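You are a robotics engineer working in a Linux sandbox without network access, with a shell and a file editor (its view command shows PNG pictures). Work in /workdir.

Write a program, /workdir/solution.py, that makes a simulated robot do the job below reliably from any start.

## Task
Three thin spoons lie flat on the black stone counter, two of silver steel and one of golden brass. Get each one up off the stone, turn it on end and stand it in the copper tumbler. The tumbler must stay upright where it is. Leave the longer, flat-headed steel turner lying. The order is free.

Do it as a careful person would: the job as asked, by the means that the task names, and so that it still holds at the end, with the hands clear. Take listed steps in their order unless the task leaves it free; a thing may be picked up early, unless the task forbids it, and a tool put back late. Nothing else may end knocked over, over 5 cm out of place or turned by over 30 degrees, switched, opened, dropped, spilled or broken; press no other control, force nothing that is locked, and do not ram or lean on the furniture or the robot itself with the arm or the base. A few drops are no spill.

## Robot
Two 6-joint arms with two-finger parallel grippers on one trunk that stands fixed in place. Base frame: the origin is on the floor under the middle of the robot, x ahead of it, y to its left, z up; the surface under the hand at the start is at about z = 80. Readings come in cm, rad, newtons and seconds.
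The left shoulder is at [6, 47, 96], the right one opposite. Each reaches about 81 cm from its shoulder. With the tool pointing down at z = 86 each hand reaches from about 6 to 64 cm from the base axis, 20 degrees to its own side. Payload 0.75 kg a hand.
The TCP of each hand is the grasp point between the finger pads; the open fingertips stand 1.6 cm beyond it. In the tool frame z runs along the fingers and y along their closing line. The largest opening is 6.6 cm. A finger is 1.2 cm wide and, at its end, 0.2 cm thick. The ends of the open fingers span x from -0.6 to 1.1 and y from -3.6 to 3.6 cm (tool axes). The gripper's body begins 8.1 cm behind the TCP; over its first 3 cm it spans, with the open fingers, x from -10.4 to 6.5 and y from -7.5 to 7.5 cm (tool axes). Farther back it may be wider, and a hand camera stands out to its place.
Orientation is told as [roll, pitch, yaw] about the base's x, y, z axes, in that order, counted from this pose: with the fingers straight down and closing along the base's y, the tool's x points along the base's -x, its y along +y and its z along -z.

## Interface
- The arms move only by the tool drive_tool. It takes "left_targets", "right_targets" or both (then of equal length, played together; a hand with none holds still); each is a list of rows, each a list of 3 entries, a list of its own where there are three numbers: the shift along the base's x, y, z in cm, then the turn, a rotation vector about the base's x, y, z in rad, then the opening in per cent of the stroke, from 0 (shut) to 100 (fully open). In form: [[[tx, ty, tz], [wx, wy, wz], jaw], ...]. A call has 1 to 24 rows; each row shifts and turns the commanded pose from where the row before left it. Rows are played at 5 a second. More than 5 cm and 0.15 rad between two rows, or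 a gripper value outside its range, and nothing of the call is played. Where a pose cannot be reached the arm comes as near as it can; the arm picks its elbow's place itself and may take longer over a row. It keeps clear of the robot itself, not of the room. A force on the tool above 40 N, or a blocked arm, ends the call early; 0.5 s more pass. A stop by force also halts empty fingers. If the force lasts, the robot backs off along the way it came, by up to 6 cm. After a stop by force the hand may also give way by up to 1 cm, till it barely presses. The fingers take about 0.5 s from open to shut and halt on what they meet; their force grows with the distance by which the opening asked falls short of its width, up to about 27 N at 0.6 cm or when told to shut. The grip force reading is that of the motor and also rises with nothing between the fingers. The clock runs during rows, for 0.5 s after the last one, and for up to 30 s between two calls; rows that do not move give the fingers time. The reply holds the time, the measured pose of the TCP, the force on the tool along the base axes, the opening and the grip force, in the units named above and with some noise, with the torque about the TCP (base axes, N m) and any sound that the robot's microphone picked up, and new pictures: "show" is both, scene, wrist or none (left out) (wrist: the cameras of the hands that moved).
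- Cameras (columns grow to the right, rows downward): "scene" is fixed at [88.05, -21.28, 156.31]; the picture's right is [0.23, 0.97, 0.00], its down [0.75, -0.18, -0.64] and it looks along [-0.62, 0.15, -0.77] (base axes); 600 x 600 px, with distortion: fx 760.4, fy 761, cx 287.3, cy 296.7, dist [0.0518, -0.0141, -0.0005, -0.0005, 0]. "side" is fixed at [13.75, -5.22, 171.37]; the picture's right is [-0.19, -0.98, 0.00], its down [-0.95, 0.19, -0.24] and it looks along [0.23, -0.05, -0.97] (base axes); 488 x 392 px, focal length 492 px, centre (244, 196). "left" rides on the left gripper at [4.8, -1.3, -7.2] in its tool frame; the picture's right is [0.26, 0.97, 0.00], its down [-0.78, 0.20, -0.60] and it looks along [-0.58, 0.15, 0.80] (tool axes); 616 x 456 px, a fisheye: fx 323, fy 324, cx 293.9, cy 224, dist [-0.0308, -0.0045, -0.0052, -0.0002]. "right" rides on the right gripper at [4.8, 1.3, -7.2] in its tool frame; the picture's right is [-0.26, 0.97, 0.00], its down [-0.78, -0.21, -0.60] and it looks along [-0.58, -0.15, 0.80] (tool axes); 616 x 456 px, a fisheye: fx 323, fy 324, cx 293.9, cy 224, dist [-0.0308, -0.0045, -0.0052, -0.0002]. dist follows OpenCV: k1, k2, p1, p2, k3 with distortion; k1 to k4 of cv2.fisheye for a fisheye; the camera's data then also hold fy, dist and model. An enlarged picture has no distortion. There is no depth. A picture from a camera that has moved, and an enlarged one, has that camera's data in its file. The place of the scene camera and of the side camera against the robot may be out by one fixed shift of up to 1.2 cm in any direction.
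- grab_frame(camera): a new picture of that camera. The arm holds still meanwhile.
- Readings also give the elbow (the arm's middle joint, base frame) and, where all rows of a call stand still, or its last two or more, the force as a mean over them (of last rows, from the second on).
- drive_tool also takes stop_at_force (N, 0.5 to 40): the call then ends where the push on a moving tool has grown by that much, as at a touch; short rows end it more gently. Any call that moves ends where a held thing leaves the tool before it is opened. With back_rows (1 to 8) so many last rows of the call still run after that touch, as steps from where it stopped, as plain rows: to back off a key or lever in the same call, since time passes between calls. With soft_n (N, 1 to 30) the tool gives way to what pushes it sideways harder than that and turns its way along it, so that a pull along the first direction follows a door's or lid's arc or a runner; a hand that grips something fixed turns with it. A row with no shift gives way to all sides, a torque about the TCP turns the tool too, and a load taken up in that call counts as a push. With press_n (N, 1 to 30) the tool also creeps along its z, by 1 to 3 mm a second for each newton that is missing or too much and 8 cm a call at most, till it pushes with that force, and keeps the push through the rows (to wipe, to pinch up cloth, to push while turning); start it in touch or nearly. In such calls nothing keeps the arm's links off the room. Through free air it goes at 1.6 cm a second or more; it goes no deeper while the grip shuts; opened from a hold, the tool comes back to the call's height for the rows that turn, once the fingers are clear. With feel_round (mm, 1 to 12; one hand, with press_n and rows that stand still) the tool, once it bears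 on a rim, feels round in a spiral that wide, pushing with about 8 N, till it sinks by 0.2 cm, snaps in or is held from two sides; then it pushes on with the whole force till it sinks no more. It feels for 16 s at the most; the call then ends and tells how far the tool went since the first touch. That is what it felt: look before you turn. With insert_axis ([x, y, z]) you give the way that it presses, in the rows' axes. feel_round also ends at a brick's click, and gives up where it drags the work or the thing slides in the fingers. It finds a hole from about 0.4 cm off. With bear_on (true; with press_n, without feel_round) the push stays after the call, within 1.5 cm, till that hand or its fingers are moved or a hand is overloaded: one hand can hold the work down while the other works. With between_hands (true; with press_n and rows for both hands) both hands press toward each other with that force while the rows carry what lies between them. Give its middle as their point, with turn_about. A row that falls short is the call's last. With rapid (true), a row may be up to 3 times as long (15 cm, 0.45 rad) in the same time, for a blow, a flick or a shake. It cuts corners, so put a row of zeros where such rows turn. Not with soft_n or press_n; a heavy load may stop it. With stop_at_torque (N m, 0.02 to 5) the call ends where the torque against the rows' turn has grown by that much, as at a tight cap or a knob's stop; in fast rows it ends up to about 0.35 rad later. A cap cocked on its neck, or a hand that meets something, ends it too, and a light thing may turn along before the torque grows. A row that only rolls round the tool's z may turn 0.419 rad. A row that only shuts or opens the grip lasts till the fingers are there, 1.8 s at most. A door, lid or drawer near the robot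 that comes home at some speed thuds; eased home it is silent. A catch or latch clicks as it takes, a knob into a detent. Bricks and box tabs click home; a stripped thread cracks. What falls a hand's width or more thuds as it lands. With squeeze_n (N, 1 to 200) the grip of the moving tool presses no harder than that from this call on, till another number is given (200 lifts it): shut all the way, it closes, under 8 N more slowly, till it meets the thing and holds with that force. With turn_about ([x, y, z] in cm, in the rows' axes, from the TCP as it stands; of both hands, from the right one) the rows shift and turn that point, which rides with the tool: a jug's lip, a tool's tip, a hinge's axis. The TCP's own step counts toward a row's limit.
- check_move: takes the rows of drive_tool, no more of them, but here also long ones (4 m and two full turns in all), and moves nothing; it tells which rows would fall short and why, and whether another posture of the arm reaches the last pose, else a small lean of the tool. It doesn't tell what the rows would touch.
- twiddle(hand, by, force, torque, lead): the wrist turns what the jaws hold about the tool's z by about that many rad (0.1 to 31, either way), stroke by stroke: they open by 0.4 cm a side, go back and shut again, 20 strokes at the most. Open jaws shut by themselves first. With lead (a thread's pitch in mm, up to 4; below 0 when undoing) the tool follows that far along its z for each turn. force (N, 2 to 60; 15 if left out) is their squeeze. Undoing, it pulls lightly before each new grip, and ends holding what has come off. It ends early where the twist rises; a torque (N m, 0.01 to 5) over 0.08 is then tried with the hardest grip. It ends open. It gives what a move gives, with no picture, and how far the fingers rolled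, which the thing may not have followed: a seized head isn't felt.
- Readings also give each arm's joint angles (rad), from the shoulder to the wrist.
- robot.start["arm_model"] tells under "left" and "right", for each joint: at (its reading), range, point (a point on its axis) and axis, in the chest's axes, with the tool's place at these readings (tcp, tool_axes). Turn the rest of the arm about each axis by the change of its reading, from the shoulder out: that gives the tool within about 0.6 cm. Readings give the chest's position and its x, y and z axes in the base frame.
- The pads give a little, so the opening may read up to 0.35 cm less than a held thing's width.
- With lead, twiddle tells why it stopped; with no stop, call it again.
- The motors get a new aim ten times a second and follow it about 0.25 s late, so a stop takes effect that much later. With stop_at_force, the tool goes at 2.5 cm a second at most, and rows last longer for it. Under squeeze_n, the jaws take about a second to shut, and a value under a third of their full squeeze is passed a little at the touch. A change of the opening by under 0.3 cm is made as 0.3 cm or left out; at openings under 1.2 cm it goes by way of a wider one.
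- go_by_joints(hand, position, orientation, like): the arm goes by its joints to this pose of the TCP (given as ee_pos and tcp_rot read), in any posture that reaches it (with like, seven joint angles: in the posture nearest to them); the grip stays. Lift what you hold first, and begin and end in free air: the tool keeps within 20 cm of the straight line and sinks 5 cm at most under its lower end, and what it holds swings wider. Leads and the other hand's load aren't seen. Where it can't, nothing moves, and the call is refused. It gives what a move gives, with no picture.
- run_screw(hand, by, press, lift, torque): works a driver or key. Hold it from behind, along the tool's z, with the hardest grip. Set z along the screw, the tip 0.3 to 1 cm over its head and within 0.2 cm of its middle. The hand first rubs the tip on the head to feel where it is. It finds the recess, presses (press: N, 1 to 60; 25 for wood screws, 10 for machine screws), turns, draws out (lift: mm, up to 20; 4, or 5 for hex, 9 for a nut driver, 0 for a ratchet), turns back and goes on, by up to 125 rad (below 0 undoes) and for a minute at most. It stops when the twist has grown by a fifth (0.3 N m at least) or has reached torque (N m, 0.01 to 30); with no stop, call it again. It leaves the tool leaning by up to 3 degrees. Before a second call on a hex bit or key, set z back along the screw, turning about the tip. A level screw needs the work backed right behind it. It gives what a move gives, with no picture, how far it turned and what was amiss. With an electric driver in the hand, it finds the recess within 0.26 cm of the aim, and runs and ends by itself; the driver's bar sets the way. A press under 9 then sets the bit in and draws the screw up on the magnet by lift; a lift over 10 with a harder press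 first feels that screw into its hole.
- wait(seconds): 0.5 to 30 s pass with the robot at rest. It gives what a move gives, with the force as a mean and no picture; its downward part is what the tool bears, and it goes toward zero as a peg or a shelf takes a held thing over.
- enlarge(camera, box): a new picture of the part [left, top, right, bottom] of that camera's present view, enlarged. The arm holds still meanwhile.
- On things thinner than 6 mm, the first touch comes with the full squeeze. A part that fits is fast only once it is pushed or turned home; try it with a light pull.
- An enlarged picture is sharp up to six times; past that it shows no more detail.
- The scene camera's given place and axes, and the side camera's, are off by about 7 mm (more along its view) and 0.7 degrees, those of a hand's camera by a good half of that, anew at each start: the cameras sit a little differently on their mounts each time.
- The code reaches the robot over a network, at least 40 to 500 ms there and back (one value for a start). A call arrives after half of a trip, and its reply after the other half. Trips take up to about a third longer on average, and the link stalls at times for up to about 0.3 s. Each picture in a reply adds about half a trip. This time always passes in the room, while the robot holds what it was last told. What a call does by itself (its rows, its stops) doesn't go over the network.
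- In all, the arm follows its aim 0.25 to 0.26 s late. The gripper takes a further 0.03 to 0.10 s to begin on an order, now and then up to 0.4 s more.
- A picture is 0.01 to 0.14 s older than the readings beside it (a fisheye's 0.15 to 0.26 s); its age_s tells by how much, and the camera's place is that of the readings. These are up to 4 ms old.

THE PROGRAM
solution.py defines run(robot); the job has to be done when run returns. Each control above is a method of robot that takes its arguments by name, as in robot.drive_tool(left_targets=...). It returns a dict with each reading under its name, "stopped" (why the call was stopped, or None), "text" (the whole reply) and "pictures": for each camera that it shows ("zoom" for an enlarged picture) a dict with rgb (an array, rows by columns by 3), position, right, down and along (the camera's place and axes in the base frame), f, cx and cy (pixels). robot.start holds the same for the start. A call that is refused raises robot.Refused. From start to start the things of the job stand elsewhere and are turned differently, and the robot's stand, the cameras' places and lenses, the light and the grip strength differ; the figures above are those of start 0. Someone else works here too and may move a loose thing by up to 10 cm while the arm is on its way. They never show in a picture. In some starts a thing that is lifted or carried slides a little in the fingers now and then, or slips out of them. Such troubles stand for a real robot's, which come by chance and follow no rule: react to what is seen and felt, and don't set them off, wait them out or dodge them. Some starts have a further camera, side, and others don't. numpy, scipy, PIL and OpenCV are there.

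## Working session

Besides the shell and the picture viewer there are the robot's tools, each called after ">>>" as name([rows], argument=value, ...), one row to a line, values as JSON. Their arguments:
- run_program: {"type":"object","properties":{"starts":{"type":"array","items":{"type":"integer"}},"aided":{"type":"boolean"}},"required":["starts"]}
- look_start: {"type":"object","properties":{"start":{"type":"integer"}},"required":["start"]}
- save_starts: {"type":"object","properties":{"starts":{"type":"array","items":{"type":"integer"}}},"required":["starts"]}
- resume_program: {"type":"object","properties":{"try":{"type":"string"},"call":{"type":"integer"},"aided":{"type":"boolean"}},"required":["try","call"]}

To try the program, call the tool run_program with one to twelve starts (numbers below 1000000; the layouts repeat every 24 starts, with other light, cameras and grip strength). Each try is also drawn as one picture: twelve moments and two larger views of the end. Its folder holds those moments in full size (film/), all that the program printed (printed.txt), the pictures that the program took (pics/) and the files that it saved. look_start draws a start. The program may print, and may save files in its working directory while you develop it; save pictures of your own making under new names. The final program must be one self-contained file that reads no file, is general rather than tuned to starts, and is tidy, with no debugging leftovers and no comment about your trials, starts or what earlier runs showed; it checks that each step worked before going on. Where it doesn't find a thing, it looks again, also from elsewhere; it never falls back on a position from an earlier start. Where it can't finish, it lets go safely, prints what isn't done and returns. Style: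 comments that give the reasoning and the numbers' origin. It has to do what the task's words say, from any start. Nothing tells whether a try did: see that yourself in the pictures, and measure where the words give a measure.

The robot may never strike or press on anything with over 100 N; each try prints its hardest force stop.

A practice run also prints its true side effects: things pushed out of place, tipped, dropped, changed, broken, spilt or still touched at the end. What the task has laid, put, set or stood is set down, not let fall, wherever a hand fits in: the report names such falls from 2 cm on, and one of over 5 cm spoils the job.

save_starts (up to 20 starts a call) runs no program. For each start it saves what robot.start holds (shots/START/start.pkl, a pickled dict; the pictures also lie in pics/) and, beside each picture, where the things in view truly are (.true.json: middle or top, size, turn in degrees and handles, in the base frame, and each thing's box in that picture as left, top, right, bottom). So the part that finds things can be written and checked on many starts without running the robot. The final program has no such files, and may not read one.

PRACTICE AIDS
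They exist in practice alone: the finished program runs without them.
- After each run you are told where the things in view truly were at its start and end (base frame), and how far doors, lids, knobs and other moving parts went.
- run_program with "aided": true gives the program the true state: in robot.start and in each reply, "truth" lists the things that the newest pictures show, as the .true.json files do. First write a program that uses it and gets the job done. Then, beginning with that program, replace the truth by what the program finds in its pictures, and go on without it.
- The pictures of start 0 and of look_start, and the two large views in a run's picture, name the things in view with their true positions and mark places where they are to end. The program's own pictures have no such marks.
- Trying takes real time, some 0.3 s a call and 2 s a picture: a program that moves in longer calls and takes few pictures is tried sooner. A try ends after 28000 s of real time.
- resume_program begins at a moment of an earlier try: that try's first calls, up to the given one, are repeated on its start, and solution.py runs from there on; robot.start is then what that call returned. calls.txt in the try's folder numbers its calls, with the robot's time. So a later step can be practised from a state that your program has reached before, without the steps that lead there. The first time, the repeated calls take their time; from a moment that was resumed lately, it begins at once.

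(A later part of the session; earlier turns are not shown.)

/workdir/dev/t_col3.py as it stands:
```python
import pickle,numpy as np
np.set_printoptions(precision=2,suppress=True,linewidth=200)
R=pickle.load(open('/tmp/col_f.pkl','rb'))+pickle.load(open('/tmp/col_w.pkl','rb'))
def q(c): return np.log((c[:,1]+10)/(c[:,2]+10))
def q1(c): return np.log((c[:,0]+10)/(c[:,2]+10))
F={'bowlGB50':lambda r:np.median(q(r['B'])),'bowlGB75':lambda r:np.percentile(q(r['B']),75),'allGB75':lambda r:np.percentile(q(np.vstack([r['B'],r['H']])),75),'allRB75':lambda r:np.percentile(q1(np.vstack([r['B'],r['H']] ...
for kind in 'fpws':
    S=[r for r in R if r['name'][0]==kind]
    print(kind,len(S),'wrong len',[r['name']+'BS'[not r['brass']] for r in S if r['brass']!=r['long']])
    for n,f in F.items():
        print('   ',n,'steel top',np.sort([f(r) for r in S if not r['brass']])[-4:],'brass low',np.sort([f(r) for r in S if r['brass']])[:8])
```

```bash
cd /workdir && python3 dev/t_col3.py; cat runs/011_start43/dbg.txt | grep -E "PLAN|PRINT|survey|sight" | head -60
```

```text
f 221 wrong len ['f2sceneS', 'f11sceneB', 'f12sideB', 'f19sideB', 'f23sideB', 'f31sceneB', 'f33sideB']
    bowlGB50 steel top [0.21 0.21 0.21 0.22] brass low [0.03 0.15 0.2  0.2  0.24 0.26 0.31 0.31]
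    bowlGB75 steel top [0.23 0.25 0.25 0.26] brass low [0.33 0.37 0.46 0.46 0.5  0.52 0.54 0.54]
    allGB75 steel top [0.22 0.22 0.22 0.26] brass low [0.14 0.24 0.27 0.3  0.31 0.32 0.33 0.36]
    allRB75 steel top [0.25 0.25 0.26 0.31] brass low [0.14 0.24 0.27 0.32 0.33 0.33 0.34 0.35]
    allRB90 steel top [0.3  0.32 0.32 0.33] brass low [0.44 0.53 0.55 0.6  0.61 0.63 0.63 0.65]
p 144 wrong len ['p11:6B', 'p11:6S']
    bowlGB50 steel top [0.19 0.19 0.2  0.22] brass low [0.08 0.11 0.24 0.24 0.31 0.32 0.33 0.34]
    bowlGB75 steel top [0.22 0.22 0.22 0.26] brass low [0.34 0.44 0.46 0.46 0.5  0.51 0.52 0.56]
    allGB75 steel top [0.2  0.2  0.22 0.22] brass low [0.13 0.24 0.31 0.32 0.33 0.34 0.36 0.39]
    allRB75 steel top [0.24 0.24 0.26 0.26] brass low [0.13 0.25 0.32 0.34 0.35 0.35 0.39 0.39]
    allRB90 steel top [0.29 0.3  0.32 0.33] brass low [0.51 0.53 0.53 0.57 0.62 0.64 0.67 0.67]
w 159 wrong len ['w12:14S', 'w14:121B', 'w3:106B', 'w8:8B', 'w8:42B', 'w10:10B', 'w10:30B', 'w15:72B', 'w19:103B', 'w21:8B', 'w34:17B', 'w34:56B']
    bowlGB50 steel top [0.25 0.25 0.25 0.28] brass low [0.19 0.19 0.24 0.26 0.31 0.36 0.44 0.46]
    bowlGB75 steel top [0.28 0.29 0.29 0.32] brass low [0.44 0.5  0.52 0.54 0.67 0.69 0.7  0.71]
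    allGB75 steel top [0.27 0.27 0.28 0.31] brass low [0.52 0.52 0.53 0.54 0.58 0.61 0.63 0.63]
    allRB75 steel top [0.34 0.38 0.38 0.4 ] brass low [0.55 0.59 0.6  0.63 0.67 0.67 0.69 0.71]
    allRB90 steel top [0.39 0.4  0.42 0.43] brass low [0.68 0.74 0.77 0.8  0.87 0.87 0.88 0.9 ]
s 26 wrong len ['s34:189S', 's34:193S', 's34:195S', 's34:195S', 's47:94S', 's47:100S']
    bowlGB50 steel top [0.21 0.22 0.22 0.22] brass low [0.08 0.13 0.23]
    bowlGB75 steel top [0.25 0.25 0.25 0.26] brass low [0.27 0.38 0.42]
    allGB75 steel top [0.25 0.25 0.25 0.26] brass low [0.13 0.2  0.23]
    allRB75 steel top [0.29 0.29 0.29 0.29] brass low [0.13 0.2  0.25]
    allRB90 steel top [0.3  0.31 0.32 0.33] brass low [0.31 0.49 0.5 ]
5| survey None [] 
14| PLAN left 2.6 0 20 0 
26| sight [(-0.97, [0.1, 0.4, -0.3], 15.55)] 
37| PRINT Trying again: the spoon slipped out of the fingers 
42| survey [40.2 18.2 88.8] [] 
51| PLAN left 2.6 0 10 0 
61| sight [(-0.96, [0.5, 0.5, -0.3], 15.55)] 
72| PRINT Trying again: the spoon slipped out of the fingers 
77| survey [40.3 18.2 88.9] [] 
86| PLAN left 2.6 0 20 0 
95| sight [(-0.89, [-0.9, 2.1, 0.1], 15.55), (-0.39, [1.4, -0.0, -0.9], 15.55)] 
127| survey [39.6 18.1 88.7] [] 
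136| PLAN left 5 3.14 15 (array([54., 32.]), 0) 
139| sight [(-0.94, [0.6, 0.5, 0.9], 15.55)] 
162| survey [39.6 18.1 88.7] [] 
171| PLAN left 10.05 0 15 (array([54., 32.]), 0) 
173| sight [(-0.85, [0.7, 2.8, -0.4], 15.55)] 
194| survey [39.6 18.1 88.7] [] 
203| PLAN left 10.05 0 15 (array([54., 32.]), 0) 
205| sight [(-0.88, [0.6, 2.4, -0.4], 15.55)] 
226| survey [39.6 18.1 88.7] [] 
235| PLAN left 10.05 0 15 (array([54., 32.]), 0) 
237| sight [(-0.88, [0.7, 2.2, -0.4], 15.55)] 
258| survey [39.6 18.1 88.7] [] 
267| PLAN left 10.05 0 15 (array([54., 32.]), 0) 
269| sight [(-0.88, [0.5, 2.3, -0.4], 15.55)] 
290| survey [39.6 18.1 88.7] [] 
299| PLAN left 10.05 0 15 (array([54., 32.]), 0) 
301| sight [(-0.89, [0.7, 2.1, -0.4], 15.55)] 
322| survey [39.6 18.1 88.7] [] 
331| PLAN left 10.05 0 15 (array([54., 32.]), 0) 
333| sight [(-0.88, [0.6, 2.3, -0.4], 15.55)] 
354| survey [39.6 18.1 88.7] [] 
363| PLAN left 10.05 0 15 (array([54., 32.]), 0) 
365| sight [(-0.88, [0.4, 2.2, -0.4], 15.55)] 
386| survey [39.6 18.1 88.7] [] 
395| PLAN left 10.05 0 15 (array([54., 32.]), 0) 
397| sight [(-0.89, [0.6, 2.2, -0.4], 15.55)] 
418| survey [39.6 18.1 88.7] [] 
427| PLAN left 10.05 0 15 (array([54., 32.]), 0) 
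429| sight [(-0.88, [0.6, 2.3, -0.4], 15.55)] 
450| survey [39.6 18.1 88.7] [] 
459| PLAN left 10.05 0 15 (array([54., 32.]), 0) 
461| sight [(-0.88, [0.7, 2.2, -0.4], 15.55)] 
482| survey [39.6 18.1 88.7] [] 
491| PLAN left 10.05 0 15 (array([54., 32.]), 0) 
493| sight [(-0.88, [0.8, 2.2, -0.4], 15.55)] 
514| survey [39.6 18.1 88.7] [] 
523| PLAN left 10.05 0 15 (array([54., 32.]), 0) 
525| sight [(-0.88, [0.6, 2.3, -0.4], 15.55)] 
546| survey [39.6 18.1 88.7] [] 
555| PLAN left 7.5 0 15 (array([54., 32.]), 0) 
557| sight [(-0.89, [0.3, 2.2, -0.4], 15.55)] 
578| survey [39.6 18.1 88.7] [] 
587| PLAN left 10.05 0 15 (array([54., 32.]), 0) 
589| sight [(-0.89, [0.5, 2.1, -0.4], 15.55)] 
610| survey [39.6 18.1 88.7] [] 
619| PLAN left 10.05 0 15 (array([54., 32.]), 0) 
621| sight [(-0.88, [0.6, 2.3, -0.4], 15.55)] 
642| survey [39.6 18.1 88.7] [] 
```

```bash
cd /workdir && for r in runs/010_start* runs/011_start*; do echo == $r; grep -E "centred|bottom|after|  in" $r/dbg.txt | cut -c1-200; done | head -230
```

```text
== runs/010_start10
83|  centred [ 0.6 -0.2  1.6]  T([ 2.7 -0.5] y-169 t80 f91.7)
90|  bottom [ 0.7  0.2 -9.4]  T([2.5 0. ] y-173 t80 f80.4)
94|  after  T([2.5 0. ] y-171 t80 f80.4)
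132|  centred [-0.4  0.2  3.5]  T([2.5 0. ] y-171 t80 f80.4) T([1.5 0.4] y-167 t79 f93.5)
139|  bottom [-0.3  0.  -9.5]  T([2.5 0. ] y-171 t80 f80.4) T([ 1.6 -0.1] y-174 t78 f80.4)
143|  after  T([2.5 0. ] y-171 t80 f80.4) T([ 1.7 -0.1] y-174 t78 f80.4)
175|  centred [-1.3 -0.1  3.1]  T([1.  0.2] y-171 t76 f93.2) T([2.5 0. ] y-171 t80 f80.4) T([ 1.7 -0.1] y-174 t78 f80.4)
182|  bottom [-1.4 -0.1 -9.5]  T([1. 0.] y-176 t74 f80.5) T([2.5 0. ] y-171 t79 f80.4) T([ 1.7 -0.1] y-174 t77 f80.4)
186|  after  T([1. 0.] y-176 t74 f80.4) T([2.5 0. ] y-171 t79 f80.4) T([ 1.7 -0.1] y-174 t77 f80.4)
== runs/010_start11
34|  centred [0.5 0.2 1.5]  T([1.5 0.2] y179 t84 f91.6)
41|  bottom [ 0.8 -0.  -9.3]  T([1.8 0.1] y-174 t84 f80.9)
45|  after  T([2.5 0.1] y-177 t79 f80.4)
77|  centred [-0.5  0.2  2.8]  T([ 2.6 -0.1] y-179 t76 f93.4) T([2.5 0.1] y-177 t79 f80.4)
84|  bottom [-0.3 -0.  -9.3]  T([2.4 0.1] y-173 t74 f80.9) T([2.4 0. ] y-174 t75 f80.4)
88|  after  T([ 2.1 -0.2] y180 t73 f80.3) T([2.1 0.3] y-174 t74 f80.3)
124|  centred [-1.3 -0.   1.9]  T([ 0.6 -0.2] y180 t74 f91.9) T([ 2.1 -0.2] y180 t73 f80.3) T([2.1 0.3] y-174 t74 f80.3)
132|  bottom [-1.2  0.1 -9.4]  T([ 0.7 -0.1] y180 t74 f80.5) T([ 2.1 -0.2] y180 t73 f80.3) T([2.1 0.3] y-174 t74 f80.3)
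136|  after  T([ 1.2 -0.1] y180 t71 f80.4) T([ 2.1 -0.2] y180 t73 f80.3) T([2.1 0.3] y-174 t74 f80.3)
== runs/010_start15
55|  centred [ 0.5 -0.2  3.9]  T([ 1.3 -0.4] y-171 t84 f93.7)
62|  bottom [ 0.7  0.1 -9.5]  T([ 1.8 -0.1] y176 t83 f80.5)
66|  after  T([ 2.2 -0.1] y179 t80 f80.4)
131|  centred [-0.3  0.2  4.3]  T([ 2.2 -0.1] y179 t80 f80.4) T([0.7 1.1] y-137 t81 f94.1)
138|  bottom [-0.2 -0.2 -9.6]  T([ 2.2 -0.1] y176 t80 f80.4) T([1.2 1.1] y-133 t80 f80.3)
142|  after  T([ 2.2 -0.1] y176 t80 f80.4) T([1.4 1.5] y-130 t77 f80.2)
174|  centred [-1.2  0.1  1.6]  T([ 2.2 -0.1] y176 t80 f80.4) T([1.4 1.5] y-130 t77 f80.2) T([ 0.5 -0.4] y177 t78 f91.5)
181|  bottom [-1.4  0.1 -9.9]  T([ 2.2 -0.1] y176 t80 f80.4) T([1.4 1.5] y-130 t77 f80.2) T([ 0.4 -0.1] y177 t78 f80.4)
185|  after  T([ 2.2 -0.1] y179 t79 f80.3) T([1.4 1.6] y-129 t77 f80.2) T([ 1.3 -0.8] y163 t71 f80.2)
== runs/010_start16
61|  centred [ 0.5 -0.1  2. ]  T([ 1.8 -0.1] y153 t83 f91.8)
67|  bottom [ 0.6  0.2 -9.1]  T([ 1.9 -0.3] y154 t83 f80.6)
71|  after  T([ 2.2 -0.5] y151 t80 f80.3)
174|  centred [-0.3 -0.1  4.1]  T([1.4 0.5] y166 t82 f94.0) T([ 2.2 -0.5] y151 t80 f80.3)
181|  bottom [-0.4 -0.1 -9.4]  T([ 1.6 -0.1] y157 t80 f80.3) T([ 2.2 -0.5] y151 t80 f80.3)
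185|  after  T([ 1.8 -0.3] y156 t78 f80.3) T([ 2.2 -0.5] y151 t80 f80.3)
242|  centred [-1.4  0.1  1.5]  T([1.3 0.7] y172 t76 f91.0) T([ 1.8 -0.3] y156 t78 f80.3) T([ 2.2 -0.5] y151 t80 f80.3)
249|  bottom [-1.  -0.  -8.9]  T([1.7 0.3] y174 t77 f80.6) T([ 1.9 -0.9] y134 t81 f80.2) T([ 2.3 -0.4] y152 t82 f80.3)
253|  after  T([1.7 0.3] y176 t71 f80.4) T([ 0.9 -1.9] y95 t88 f80.0) T([ 2.3 -0.4] y152 t82 f80.3)
== runs/010_start18
35|  centred [0.7 0.  1.9]  T([3.  0.4] y-176 t85 f92.0)
42|  bottom [ 0.8 -0.  -9.1]  T([2.5 0.3] y-170 t82 f80.8)
46|  after  T([2.5 0.2] y-171 t81 f80.4)
151|  centred [-0.5 -0.1  2.8]  T([2.5 0.2] y-171 t81 f80.4) T([ 1.4 -0.4] y178 t76 f92.9)
158|  bottom [-0.2 -0.  -8.7]  T([2.5 0.2] y-172 t79 f80.4) T([ 1.9 -0.1] y-179 t77 f81.1)
162|  after  T([2.5 0.2] y-172 t78 f80.4) T([ 2.  -0.5] y172 t77 f80.3)
193|  centred [-1.3 -0.1  2.5]  T([ 1.  -0.5] y178 t72 f92.6) T([2.5 0.2] y-172 t78 f80.4) T([ 2.  -0.5] y172 t77 f80.3)
200|  bottom [-1.1 -0.1 -9.3]  T([ 1.1 -0.3] y-179 t71 f80.7) T([2.6 0.2] y-172 t78 f80.4) T([ 2.  -0.5] y172 t75 f80.3)
204|  after  T([ 1.  -0.3] y-179 t71 f80.4) T([2.5 0.2] y-172 t78 f80.4) T([ 2.  -0.5] y172 t75 f80.3)
== runs/010_start19
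39|  centred [0.6 0.3 2.3]  T([2.7 1.8] y-163 t79 f92.2)
46|  bottom [ 1.  -0.  -9.2]  T([2.4 0.8] y-167 t78 f80.4)
50|  after  T([2.2 0.7] y-167 t80 f80.4)
82|  centred [-0.2  0.1  1.9]  T([2.2 1.2] y-167 t77 f91.9) T([2.2 0.7] y-167 t80 f80.4)
89|   in [-0.1 -0.1 -9.1] 0.69 
90|   in [-0.  -0.2 -9.1] 0.99 
92|  bottom [-0.3  0.2 -9.1]  T([1.7 0.9] y-166 t74 f80.7) T([2.  0.5] y-176 t75 f80.3)
96|  after  T([1.6 0.9] y-166 t73 f80.3) T([2.1 0.4] y-179 t74 f80.4)
185|  centred [-1.5  0.3  1.7]  T([1.6 0.9] y-166 t73 f80.3) T([1.9 1.6] y-170 t75 f91.8) T([2.1 0.4] y-179 t74 f80.4)
192|  bottom [-1.2 -0.1 -9. ]  T([1.7 0.8] y-165 t74 f80.3) T([1.7 0.9] y-170 t74 f80.7) T([2.2 0.4] y-178 t76 f80.4)
196|  after  T([1.7 0.9] y-165 t75 f80.3) T([1.5 1. ] y-168 t74 f80.3) T([2.2 0.4] y-178 t76 f80.4)
== runs/010_start20
97|  centred [ 0.6 -0.2  1.9]  T([1.9 0. ] y-173 t81 f92.1)
104|  bottom [ 0.8 -0.1 -9.2]  T([ 2.1 -0.1] y-173 t81 f80.8)
108|  after  T([ 2.2 -0.1] y-172 t79 f80.4)
140|  centred [-0.6  0.1  2.6]  T([ 1.2 -0.8] y162 t79 f92.9) T([ 2.2 -0.1] y-172 t79 f80.4)
148|  bottom [-0.4 -0.  -9.3]  T([ 1.4 -0.7] y163 t79 f80.9) T([ 2.2 -0.1] y-172 t79 f80.4)
152|  after  T([ 1.8 -0.7] y165 t76 f80.3) T([ 2.2 -0.1] y-172 t79 f80.4)
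186|  centred [-1.3  0.   1.8]  T([ 1.8 -0.7] y165 t76 f80.3) T([1.  0.6] y-173 t76 f92.0) T([ 2.2 -0.1] y-172 t79 f80.4)
190|   in [-1.1  0.  -5.7] 0.51 
192|   in [-1.2 -0.  -8.1] 0.53 
194|  bottom [-1.2  0.1 -9.4]  T([ 1.8 -0.7] y165 t76 f80.3) T([1.  0.4] y-175 t76 f80.7) T([ 2.2 -0.1] y-172 t79 f80.4)
198|  after  T([ 1.8 -0.7] y166 t76 f80.3) T([1.4 0.4] y-174 t73 f80.4) T([ 2.2 -0.1] y-172 t78 f80.4)
== runs/010_start21
60|  centred [ 0.5 -0.   1.2]  T([ 2.3 -0.6] y162 t79 f91.1)
67|  bottom [ 0.8 -0.1 -9.3]  T([ 2.3 -0.8] y161 t78 f80.3)
71|  after  T([ 2.3 -0.8] y161 t78 f80.3)
135|  centred [-0.6 -0.2  2.1]  T([ 2.3 -0.8] y161 t78 f80.3) T([1.8 0.1] y-168 t77 f91.8)
141|  bottom [-0.3  0.  -9.1]  T([ 2.4 -0.8] y161 t78 f80.3) T([2.  0.5] y-169 t77 f80.5)
145|  after  T([ 2.4 -0.8] y161 t78 f80.3) T([2.  0.5] y-169 t76 f80.3)
181|  centred [-1.6 -0.1  1.7]  T([1.3 0.5] y-170 t74 f91.5) T([ 2.4 -0.8] y161 t78 f80.3) T([2.  0.5] y-169 t76 f80.3)
188|  bottom [-1.3 -0.  -9.4]  T([1.5 0.7] y-170 t74 f80.3) T([ 2.4 -0.8] y161 t78 f80.3) T([2.  0.3] y-175 t75 f80.3)
192|  after  T([1.6 0.9] y-164 t74 f80.2) T([ 2.4 -0.8] y161 t78 f80.3) T([2.  0.3] y-175 t75 f80.3)
== runs/010_start23
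66|  centred [ 0.4 -0.1  1.6]  T([1.8 0.6] y-136 t83 f91.3)
73|  bottom [ 0.7 -0.  -9.5]  T([1.9 1.2] y-134 t83 f80.7)
77|  after  T([1.9 1.5] y-127 t83 f80.2)
117|  centred [-0.3 -0.1  1.9]  T([1.2 0.4] y-151 t78 f92.0) T([1.9 1.5] y-127 t83 f80.2)
125|  bottom [-0.3 -0.  -9.1]  T([1.2 1. ] y-146 t79 f81.1) T([2.  1.5] y-127 t82 f80.2)
129|  after  T([1.  1.9] y-118 t80 f80.1) T([2.  1.4] y-129 t82 f80.3)
164|  centred [-1.2 -0.3  1.9]  T([1.  1.9] y-118 t80 f80.1) T([2.  1.4] y-129 t82 f80.3) T([0.8 0.2] y-152 t74 f92.2)
172|  bottom [-1.   0.1 -9.3]  T([1.  1.9] y-118 t80 f80.1) T([2.  1.4] y-131 t82 f80.3) T([0.7 0.9] y-152 t75 f80.7)
176|  after  T([0.8 1.5] y-104 t90 f79.8) T([2.  1.4] y-132 t82 f80.3) T([0.  1.9] y-121 t78 f80.1)
== runs/010_start4
35|  centred [0.7 0.1 2.2]  T([ 2.6 -0.6] y168 t80 f92.4)
40|   in [ 0.7  0.  -8.6] 0.53 
42|  bottom [ 0.6 -0.1 -9.5]  T([ 2.2 -0.4] y173 t79 f80.4)
46|  after  T([2.4 0. ] y-172 t78 f80.4)
80|  centred [-0.5  0.1  1.8]  T([2.4 0. ] y-172 t78 f80.4) T([ 0.6 -0.4] y178 t79 f91.7)
87|  bottom [-0.3  0.  -9.4]  T([2.4 0. ] y-172 t78 f80.4) T([ 1.  -0.2] y180 t79 f80.6)
91|  after  T([2.3 0.1] y-169 t74 f80.4) T([ 1.6 -0.4] y176 t73 f80.3)
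125|  centred [-1.2 -0.   2. ]  T([ 0.6 -0.2] y-178 t78 f91.9) T([2.3 0.1] y-169 t74 f80.4) T([ 1.6 -0.4] y176 t73 f80.3)
132|   in [-1.4  0.1 -9.4] 0.51 
134|  bottom [-1.3  0.1 -9.3]  T([0.5 0.1] y-180 t78 f80.8) T([2.3 0.1] y-168 t75 f80.4) T([ 1.6 -0.4] y175 t73 f80.3)
138|  after  T([1.1 0. ] y-180 t72 f80.4) T([2.3 0.1] y-168 t75 f80.4) T([ 1.6 -0.4] y175 t73 f80.3)
== runs/010_start6
79|  centred [0.6 0.2 3.3]  T([1.6 1.5] y-151 t80 f93.3)
86|  bottom [ 0.7 -0.1 -9.3]  T([1.5 1.1] y-159 t80 f80.6)
90|  after  T([2.  0.7] y-177 t76 f80.4)
121|  centred [-0.5 -0.   2.6]  T([ 1.8 -0.6] y170 t78 f92.6) T([2.  0.7] y-177 t76 f80.4)
128|  bottom [-0.5 -0.1 -9.3]  T([ 1.7 -0.4] y176 t77 f80.7) T([2.  0.6] y-178 t76 f80.4)
132|  after  T([ 2.1 -0.5] y176 t73 f80.3) T([2.  0.6] y-178 t76 f80.4)
166|  centred [-1.2 -0.2  1.5]  T([0.8 0.2] y-169 t73 f91.7) T([ 2.1 -0.5] y176 t73 f80.3) T([2.  0.6] y-178 t76 f80.4)
173|   in [-1.2  0.  -9. ] 0.53 
175|  bottom [-1.2  0.  -9.4]  T([0.6 0.5] y-168 t73 f80.6) T([ 2.1 -0.5] y176 t73 f80.3) T([2.  0.6] y-178 t76 f80.4)
179|  after  T([0.9 0.6] y-167 t71 f80.3) T([ 2.1 -0.5] y176 t73 f80.3) T([2.  0.6] y-179 t76 f80.4)
== runs/010_start7
51|  centred [ 0.6 -0.2  0.9]  T([ 2.1 -0.3] y179 t81 f90.8)
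58|  bottom [ 0.7 -0.1 -9.1]  T([ 2.1 -0.5] y170 t81 f80.8)
62|  after  T([ 2.4 -0.5] y171 t78 f80.4)
96|  centred [-0.5 -0.2  2.1]  T([ 2.4 -0.5] y171 t78 f80.4) T([ 0.5 -0.7] y128 t82 f91.8)
103|  bottom [-0.4  0.1 -9.4]  T([ 2.5 -0.4] y173 t78 f80.4) T([ 0.9 -0.6] y127 t82 f80.5)
107|  after  T([ 2.5 -0.3] y178 t78 f80.3) T([ 1.1 -1.5] y117 t78 f80.1)
142|  centred [-1.4 -0.   1.4]  T([ 0.1 -0.4] y136 t78 f90.6) T([ 2.5 -0.3] y178 t78 f80.3) T([ 1.1 -1.5] y117 t78 f80.1)
149|  bottom [-1.  -0.1 -9.1]  T([ 0.4 -0.6] y138 t78 f80.3) T([ 2.5 -0.3] y178 t78 f80.3) T([ 1.1 -1.5] y117 t78 f80.1)
153|  after  T([ 0.4 -1.8] y118 t75 f80.1) T([ 2.5 -0.3] y178 t78 f80.3) T([ 1.2 -1.4] y120 t75 f80.2)
== runs/011_start24
41|  centred [ 0.6 -0.3  1.7]  T([2.2 0.3] y-152 t85 f91.6)
48|  bottom [ 0.5 -0.2 -9.5]  T([2.  0.3] y-159 t83 f80.3)
52|  after  T([2.3 0.4] y-157 t81 f80.3)
124|  centred [-0.2  0.   1.9]  T([2.3 0.4] y-157 t81 f80.3) T([1.4 0.2] y-169 t80 f91.8)
131|  bottom [-0.4 -0.1 -9.5]  T([2.3 0.4] y-157 t81 f80.3) T([1.2 0.2] y-167 t79 f80.3)
135|  after  T([2.3 0.4] y-159 t79 f80.3) T([1.5 0.4] y-165 t77 f80.3)
181|  centred [-1.4 -0.4  1.4]  T([2.3 0.4] y-159 t79 f80.3) T([1.  0.1] y-166 t78 f91.4) T([1.5 0.4] y-165 t77 f80.3)
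188|  bottom [-1.1  0.1 -9.1]  T([2.3 0.4] y-159 t79 f80.3) T([1.1 0.5] y-169 t78 f80.7) T([1.5 0.4] y-165 t77 f80.3)
192|  after  T([2.3 0.4] y-160 t79 f80.3) T([1.4 0.6] y-169 t76 f80.3) T([1.6 0.4] y-165 t77 f80.3)
== runs/011_start25
76|  centred [0.6 0.  2.1]  T([2.1 0.7] y-157 t85 f92.7)
84|  bottom [ 0.8 -0.1 -8.8]  T([2.  0.2] y-155 t84 f81.4)
88|  after  T([-0.7  1.7] y-44 t103 f80.0)
155|  centred [-0.4  0.3  1.6]  T([1.7 0.5] y-165 t77 f91.4) T([-0.7  1.7] y-44 t103 f80.0)
160|   in [-0.1 -0.3 -7. ] 0.9 
162|   in [-0.2 -0.2 -8.6] 1.29 
163|   in [-0.2 -0.4 -8.6] 2.1 
165|  bottom [-0.6  0.4 -8.6]  T([1.1 0.1] y-171 t73 f81.3) T([-1.4  0.7] y-5 t111 f80.1)
169|  after  T([ 1.6 -0.4] y-174 t92 f79.8) T([-1.5 -0.1] y10 t116 f80.3)
220|  centred [-1.3 -0.4  0.5]  T([ 1.6 -0.4] y-174 t92 f79.8) T([1.9 0.5] y-152 t82 f90.4) T([-1.5 -0.1] y10 t116 f80.3)
222|   in [-1.1  0.1 -3.6] 0.59 
224|   in [-1.   0.2 -5.3] 1.27 
225|   in [-0.6  0.3 -5.4] 2.35 
227|  bottom [-1.2 -0.1 -5.2]  T([ 1.5 -0.5] y-173 t90 f79.8) T([1.6 0.6] y-165 t79 f84.7) T([-1.6 -0.5] y19 t117 f80.4)
230|  centred [-2.1  0.  -1.6]  T([ 1.5 -0.5] y-173 t90 f79.8) T([0.8 0.7] y-166 t81 f88.3) T([-1.6 -0.5] y19 t117 f80.4)
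232|   in [-2.   0.2 -3.2] 1.03 
233|   in [-2.1 -0.1 -4.3] 1.12 
234|   in [-1.9  0.1 -5.2] 1.5 
235|   in [-1.5  0.2 -5.3] 2.54 
237|  bottom [-2.  -0.4 -5.2]  T([ 1.6 -0.5] y-173 t90 f79.8) T([1.2 0.6] y-161 t82 f84.7) T([-1.6 -0.5] y19 t117 f80.4)
239|  centred [-1.8  0.6 -1.9]  T([ 1.6 -0.5] y-173 t90 f79.8) T([1.4 1.6] y-162 t82 f88.0) T([-1.6 -0.5] y19 t117 f80.4)
242|   in [-1.6  0.7 -5.2] 0.56 
243|   in [-1.4  0.6 -5.9] 1.0 
244|   in [-1.1  0.8 -6. ] 2.09 
246|  bottom [-1.6  0.4 -5.9]  T([ 1.6 -0.5] y-172 t90 f79.8) T([1.5 1.3] y-165 t80 f84.1) T([-1.6 -0.6] y20 t117 f80.3)
248|  centred [-1.8 -0.8 -3.4]  T([ 1.6 -0.6] y-171 t90 f79.8) T([1.4 0.6] y-159 t80 f86.5) T([-1.5 -0.9] y26 t113 f80.2)
250|   in [-1.5 -0.4 -4.5] 0.98 
251|   in [-1.4 -0.4 -4.6] 2.03 
253|  bottom [-1.5 -0.8 -4.1]  T([ 1.6 -0.5] y-169 t89 f79.9) T([1.6 0.2] y-164 t80 f85.9) T([-1.4 -0.9] y26 t113 f80.2)
344|  centred [-1.   0.3  4.1]  T([ 1.6 -0.5] y-169 t89 f79.9) T([1.5 0.4] y-178 t81 f94.2) T([-1.4 -0.9] y26 t113 f80.2)
348|   in [-0.8 -0.  -7.2] 0.55 
349|   in [-0.5  0.1 -7.3] 1.59 
351|  bottom [-0.8 -0.3 -7.1]  T([ 1.9 -0.7] y-161 t89 f79.9) T([1.5 0.1] y-166 t79 f82.8) T([-1.7 -1. ] y51 t111 f80.3)
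354|  centred [-2.1  0.3 -1.3]  T([ 1.9 -0.5] y-157 t88 f79.9) T([0.7 0.7] y-160 t83 f88.4) T([-2.1 -0.8] y39 t108 f80.4)
356|   in [-1.9  0.2 -4.2] 0.92 
357|   in [-1.8  0.1 -4.4] 1.96 
359|  bottom [-1.9 -0.5 -3.8]  T([ 1.9 -0.5] y-157 t88 f79.9) T([1. 0.] y-154 t83 f86.1) T([-2.1 -0.8] y39 t108 f80.4)
361|  centred [-1.7  1.  -0.6]  T([ 1.9 -0.5] y-157 t88 f79.9) T([1.2 1.3] y-166 t83 f89.5) T([-2.1 -0.8] y39 t108 f80.4)
368|  bottom [-1.5  0.6 -9.1]  T([ 2.  -0.7] y-154 t88 f79.9) T([1.4 0.9] y-162 t83 f80.9) T([-2.1 -0.8] y41 t107 f80.3)
372|  after  T([ 2.  -0.7] y-154 t88 f79.9) T([2.1 0.9] y-167 t77 f80.4) T([-2.1 -0.8] y41 t107 f80.3)
== runs/011_start34
146|  centred [0.7 0.2 3.9]  T([ 2.5 -0.3] y170 t83 f91.8)
151|   in [ 1.3  0.1 -7.5] 1.56 
153|  bottom [ 0.9 -0.2 -7.4]  T([ 2.3 -0.2] y-176 t79 f80.4)
156|  centred [-0.2  0.1 -1.5]  T([ 1.4 -0.1] y-178 t80 f86.5)
158|   in [-0.   0.2 -3.7] 1.16 
159|   in [-0.1  0.1 -4.1] 1.99 
161|  bottom [-0.2 -0.2 -3.5]  T([ 1.3 -0.3] y-173 t80 f84.4)
163|  centred [ 0.4  0.8 -0.4]  T([1.9 0.5] y179 t80 f87.5)
168|   in [ 0.8  0.7 -7.5] 1.57 
170|  bottom [ 0.4  0.5 -7.4]  T([1.7 0.5] y-175 t79 f80.4)
173|  centred [ 0.2 -0.6 -1.6]  T([ 1.8 -0.7] y179 t79 f86.4)
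176|   in [ 0.3 -0.5 -4.3] 1.02 
177|   in [ 0.2 -0.6 -5.3] 1.26 
178|   in [ 0.3 -0.4 -6.3] 1.4 
179|   in [ 0.3 -0.4 -7.3] 1.61 
181|  bottom [ 0.3 -0.5 -6.8]  T([ 1.7 -0.6] y-176 t79 f81.0)
185|  after  T([ 2.3 -0.4] y-175 t75 f80.3)
230|  centred [-0.5 -0.2  3.7]  T([ 2.3 -0.4] y-175 t75 f80.3) T([1.5 0.2] y-164 t79 f93.8)
237|  bottom [-0.4  0.1 -9.5]  T([ 2.4 -0.4] y-171 t77 f80.3) T([1.6 0.2] y-174 t77 f80.4)
241|  after  T([ 2.4 -0.4] y-171 t77 f80.3) T([1.7 0.2] y-173 t76 f80.3)
280|  centred [-1.5  0.   3. ]  T([1.2 0.4] y-171 t74 f93.0) T([ 2.4 -0.4] y-171 t77 f80.3) T([1.7 0.2] y-173 t76 f80.3)
287|  bottom [-1.2 -0.  -9.3]  T([1.3 0.1] y-176 t73 f80.6) T([ 2.4 -0.4] y-172 t75 f80.3) T([1.7 0.2] y-173 t74 f80.4)
291|  after  T([1.4 0.8] y-161 t72 f80.2) T([ 2.3 -0.3] y-170 t76 f80.3) T([1.8 0.5] y-167 t72 f80.2)
== runs/011_start38
40|  centred [0.6 0.4 0.5]  T([0.8 0.3] y159 t83 f90.6)
48|  bottom [ 0.6  0.  -9.6]  T([1.1 0.2] y175 t83 f80.8)
52|  after  T([2.2 0.1] y175 t74 f80.4)
124|  centred [-0.3  0.3  0.2]  T([2.2 0.1] y175 t74 f80.4) T([0.5 0.3] y169 t80 f90.1)
132|  bottom [-0.4  0.  -9.3]  T([2.2 0.1] y175 t74 f80.4) T([0.7 0.3] y180 t81 f80.8)
136|  after  T([2.2 0.1] y173 t74 f80.4) T([1.7 0.3] y179 t73 f80.4)
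224|  centred [-1.1 -0.1  2.7]  T([2.2 0.1] y173 t74 f80.4) T([ 1.6 -0.4] y173 t74 f92.3) T([1.7 0.3] y179 t73 f80.4)
232|  bottom [-1.2 -0.2 -9.3]  T([2.2 0.1] y173 t74 f80.4) T([ 1.5 -0.2] y176 t74 f80.4) T([1.7 0.2] y179 t73 f80.4)
236|  after  T([2.2 0.1] y173 t74 f80.4) T([ 1.6 -0.2] y176 t72 f80.4) T([1.7 0.3] y179 t73 f80.4)
== runs/011_start43
114|  centred [0.6 0.2 1.8]  T([2.3 1.1] y-164 t81 f91.9)
121|  bottom [ 0.7 -0.2 -9.3]  T([2.1 0.6] y-161 t80 f80.4)
125|  after  T([2.1 0.6] y-162 t80 f80.3)
== runs/011_start47
50|  centred [ 0.8 -0.   2. ]  T([1.3 1.3] y-114 t80 f89.7)
54|   in [ 0.9  0.1 -7.4] 0.53 
55|   in [ 1.2  0.1 -7.5] 1.7 
57|  bottom [ 1.   0.1 -7.3]  T([0.9 1.8] y-115 t79 f80.2)
60|  centred [-0.1  0.  -2.1]  T([0.4 1.1] y-117 t80 f85.5)
62|   in [-0.2  0.2 -2.9] 0.83 
63|   in [-0.  -0.  -3.9] 1.06 
64|   in [ 0.1  0.  -4.9] 1.24 
65|   in [-0.  -0.1 -6.1] 1.22 
66|   in [-0.1 -0.1 -7.3] 1.27 
67|   in [ 0.3  0.1 -7.4] 2.37 
69|  bottom [-0.1 -0.1 -7.3]  T([0.1 1.1] y-115 t78 f80.2)
71|  centred [-0.   0.4 -3.4]  T([0.3 1.5] y-120 t77 f84.2)
```

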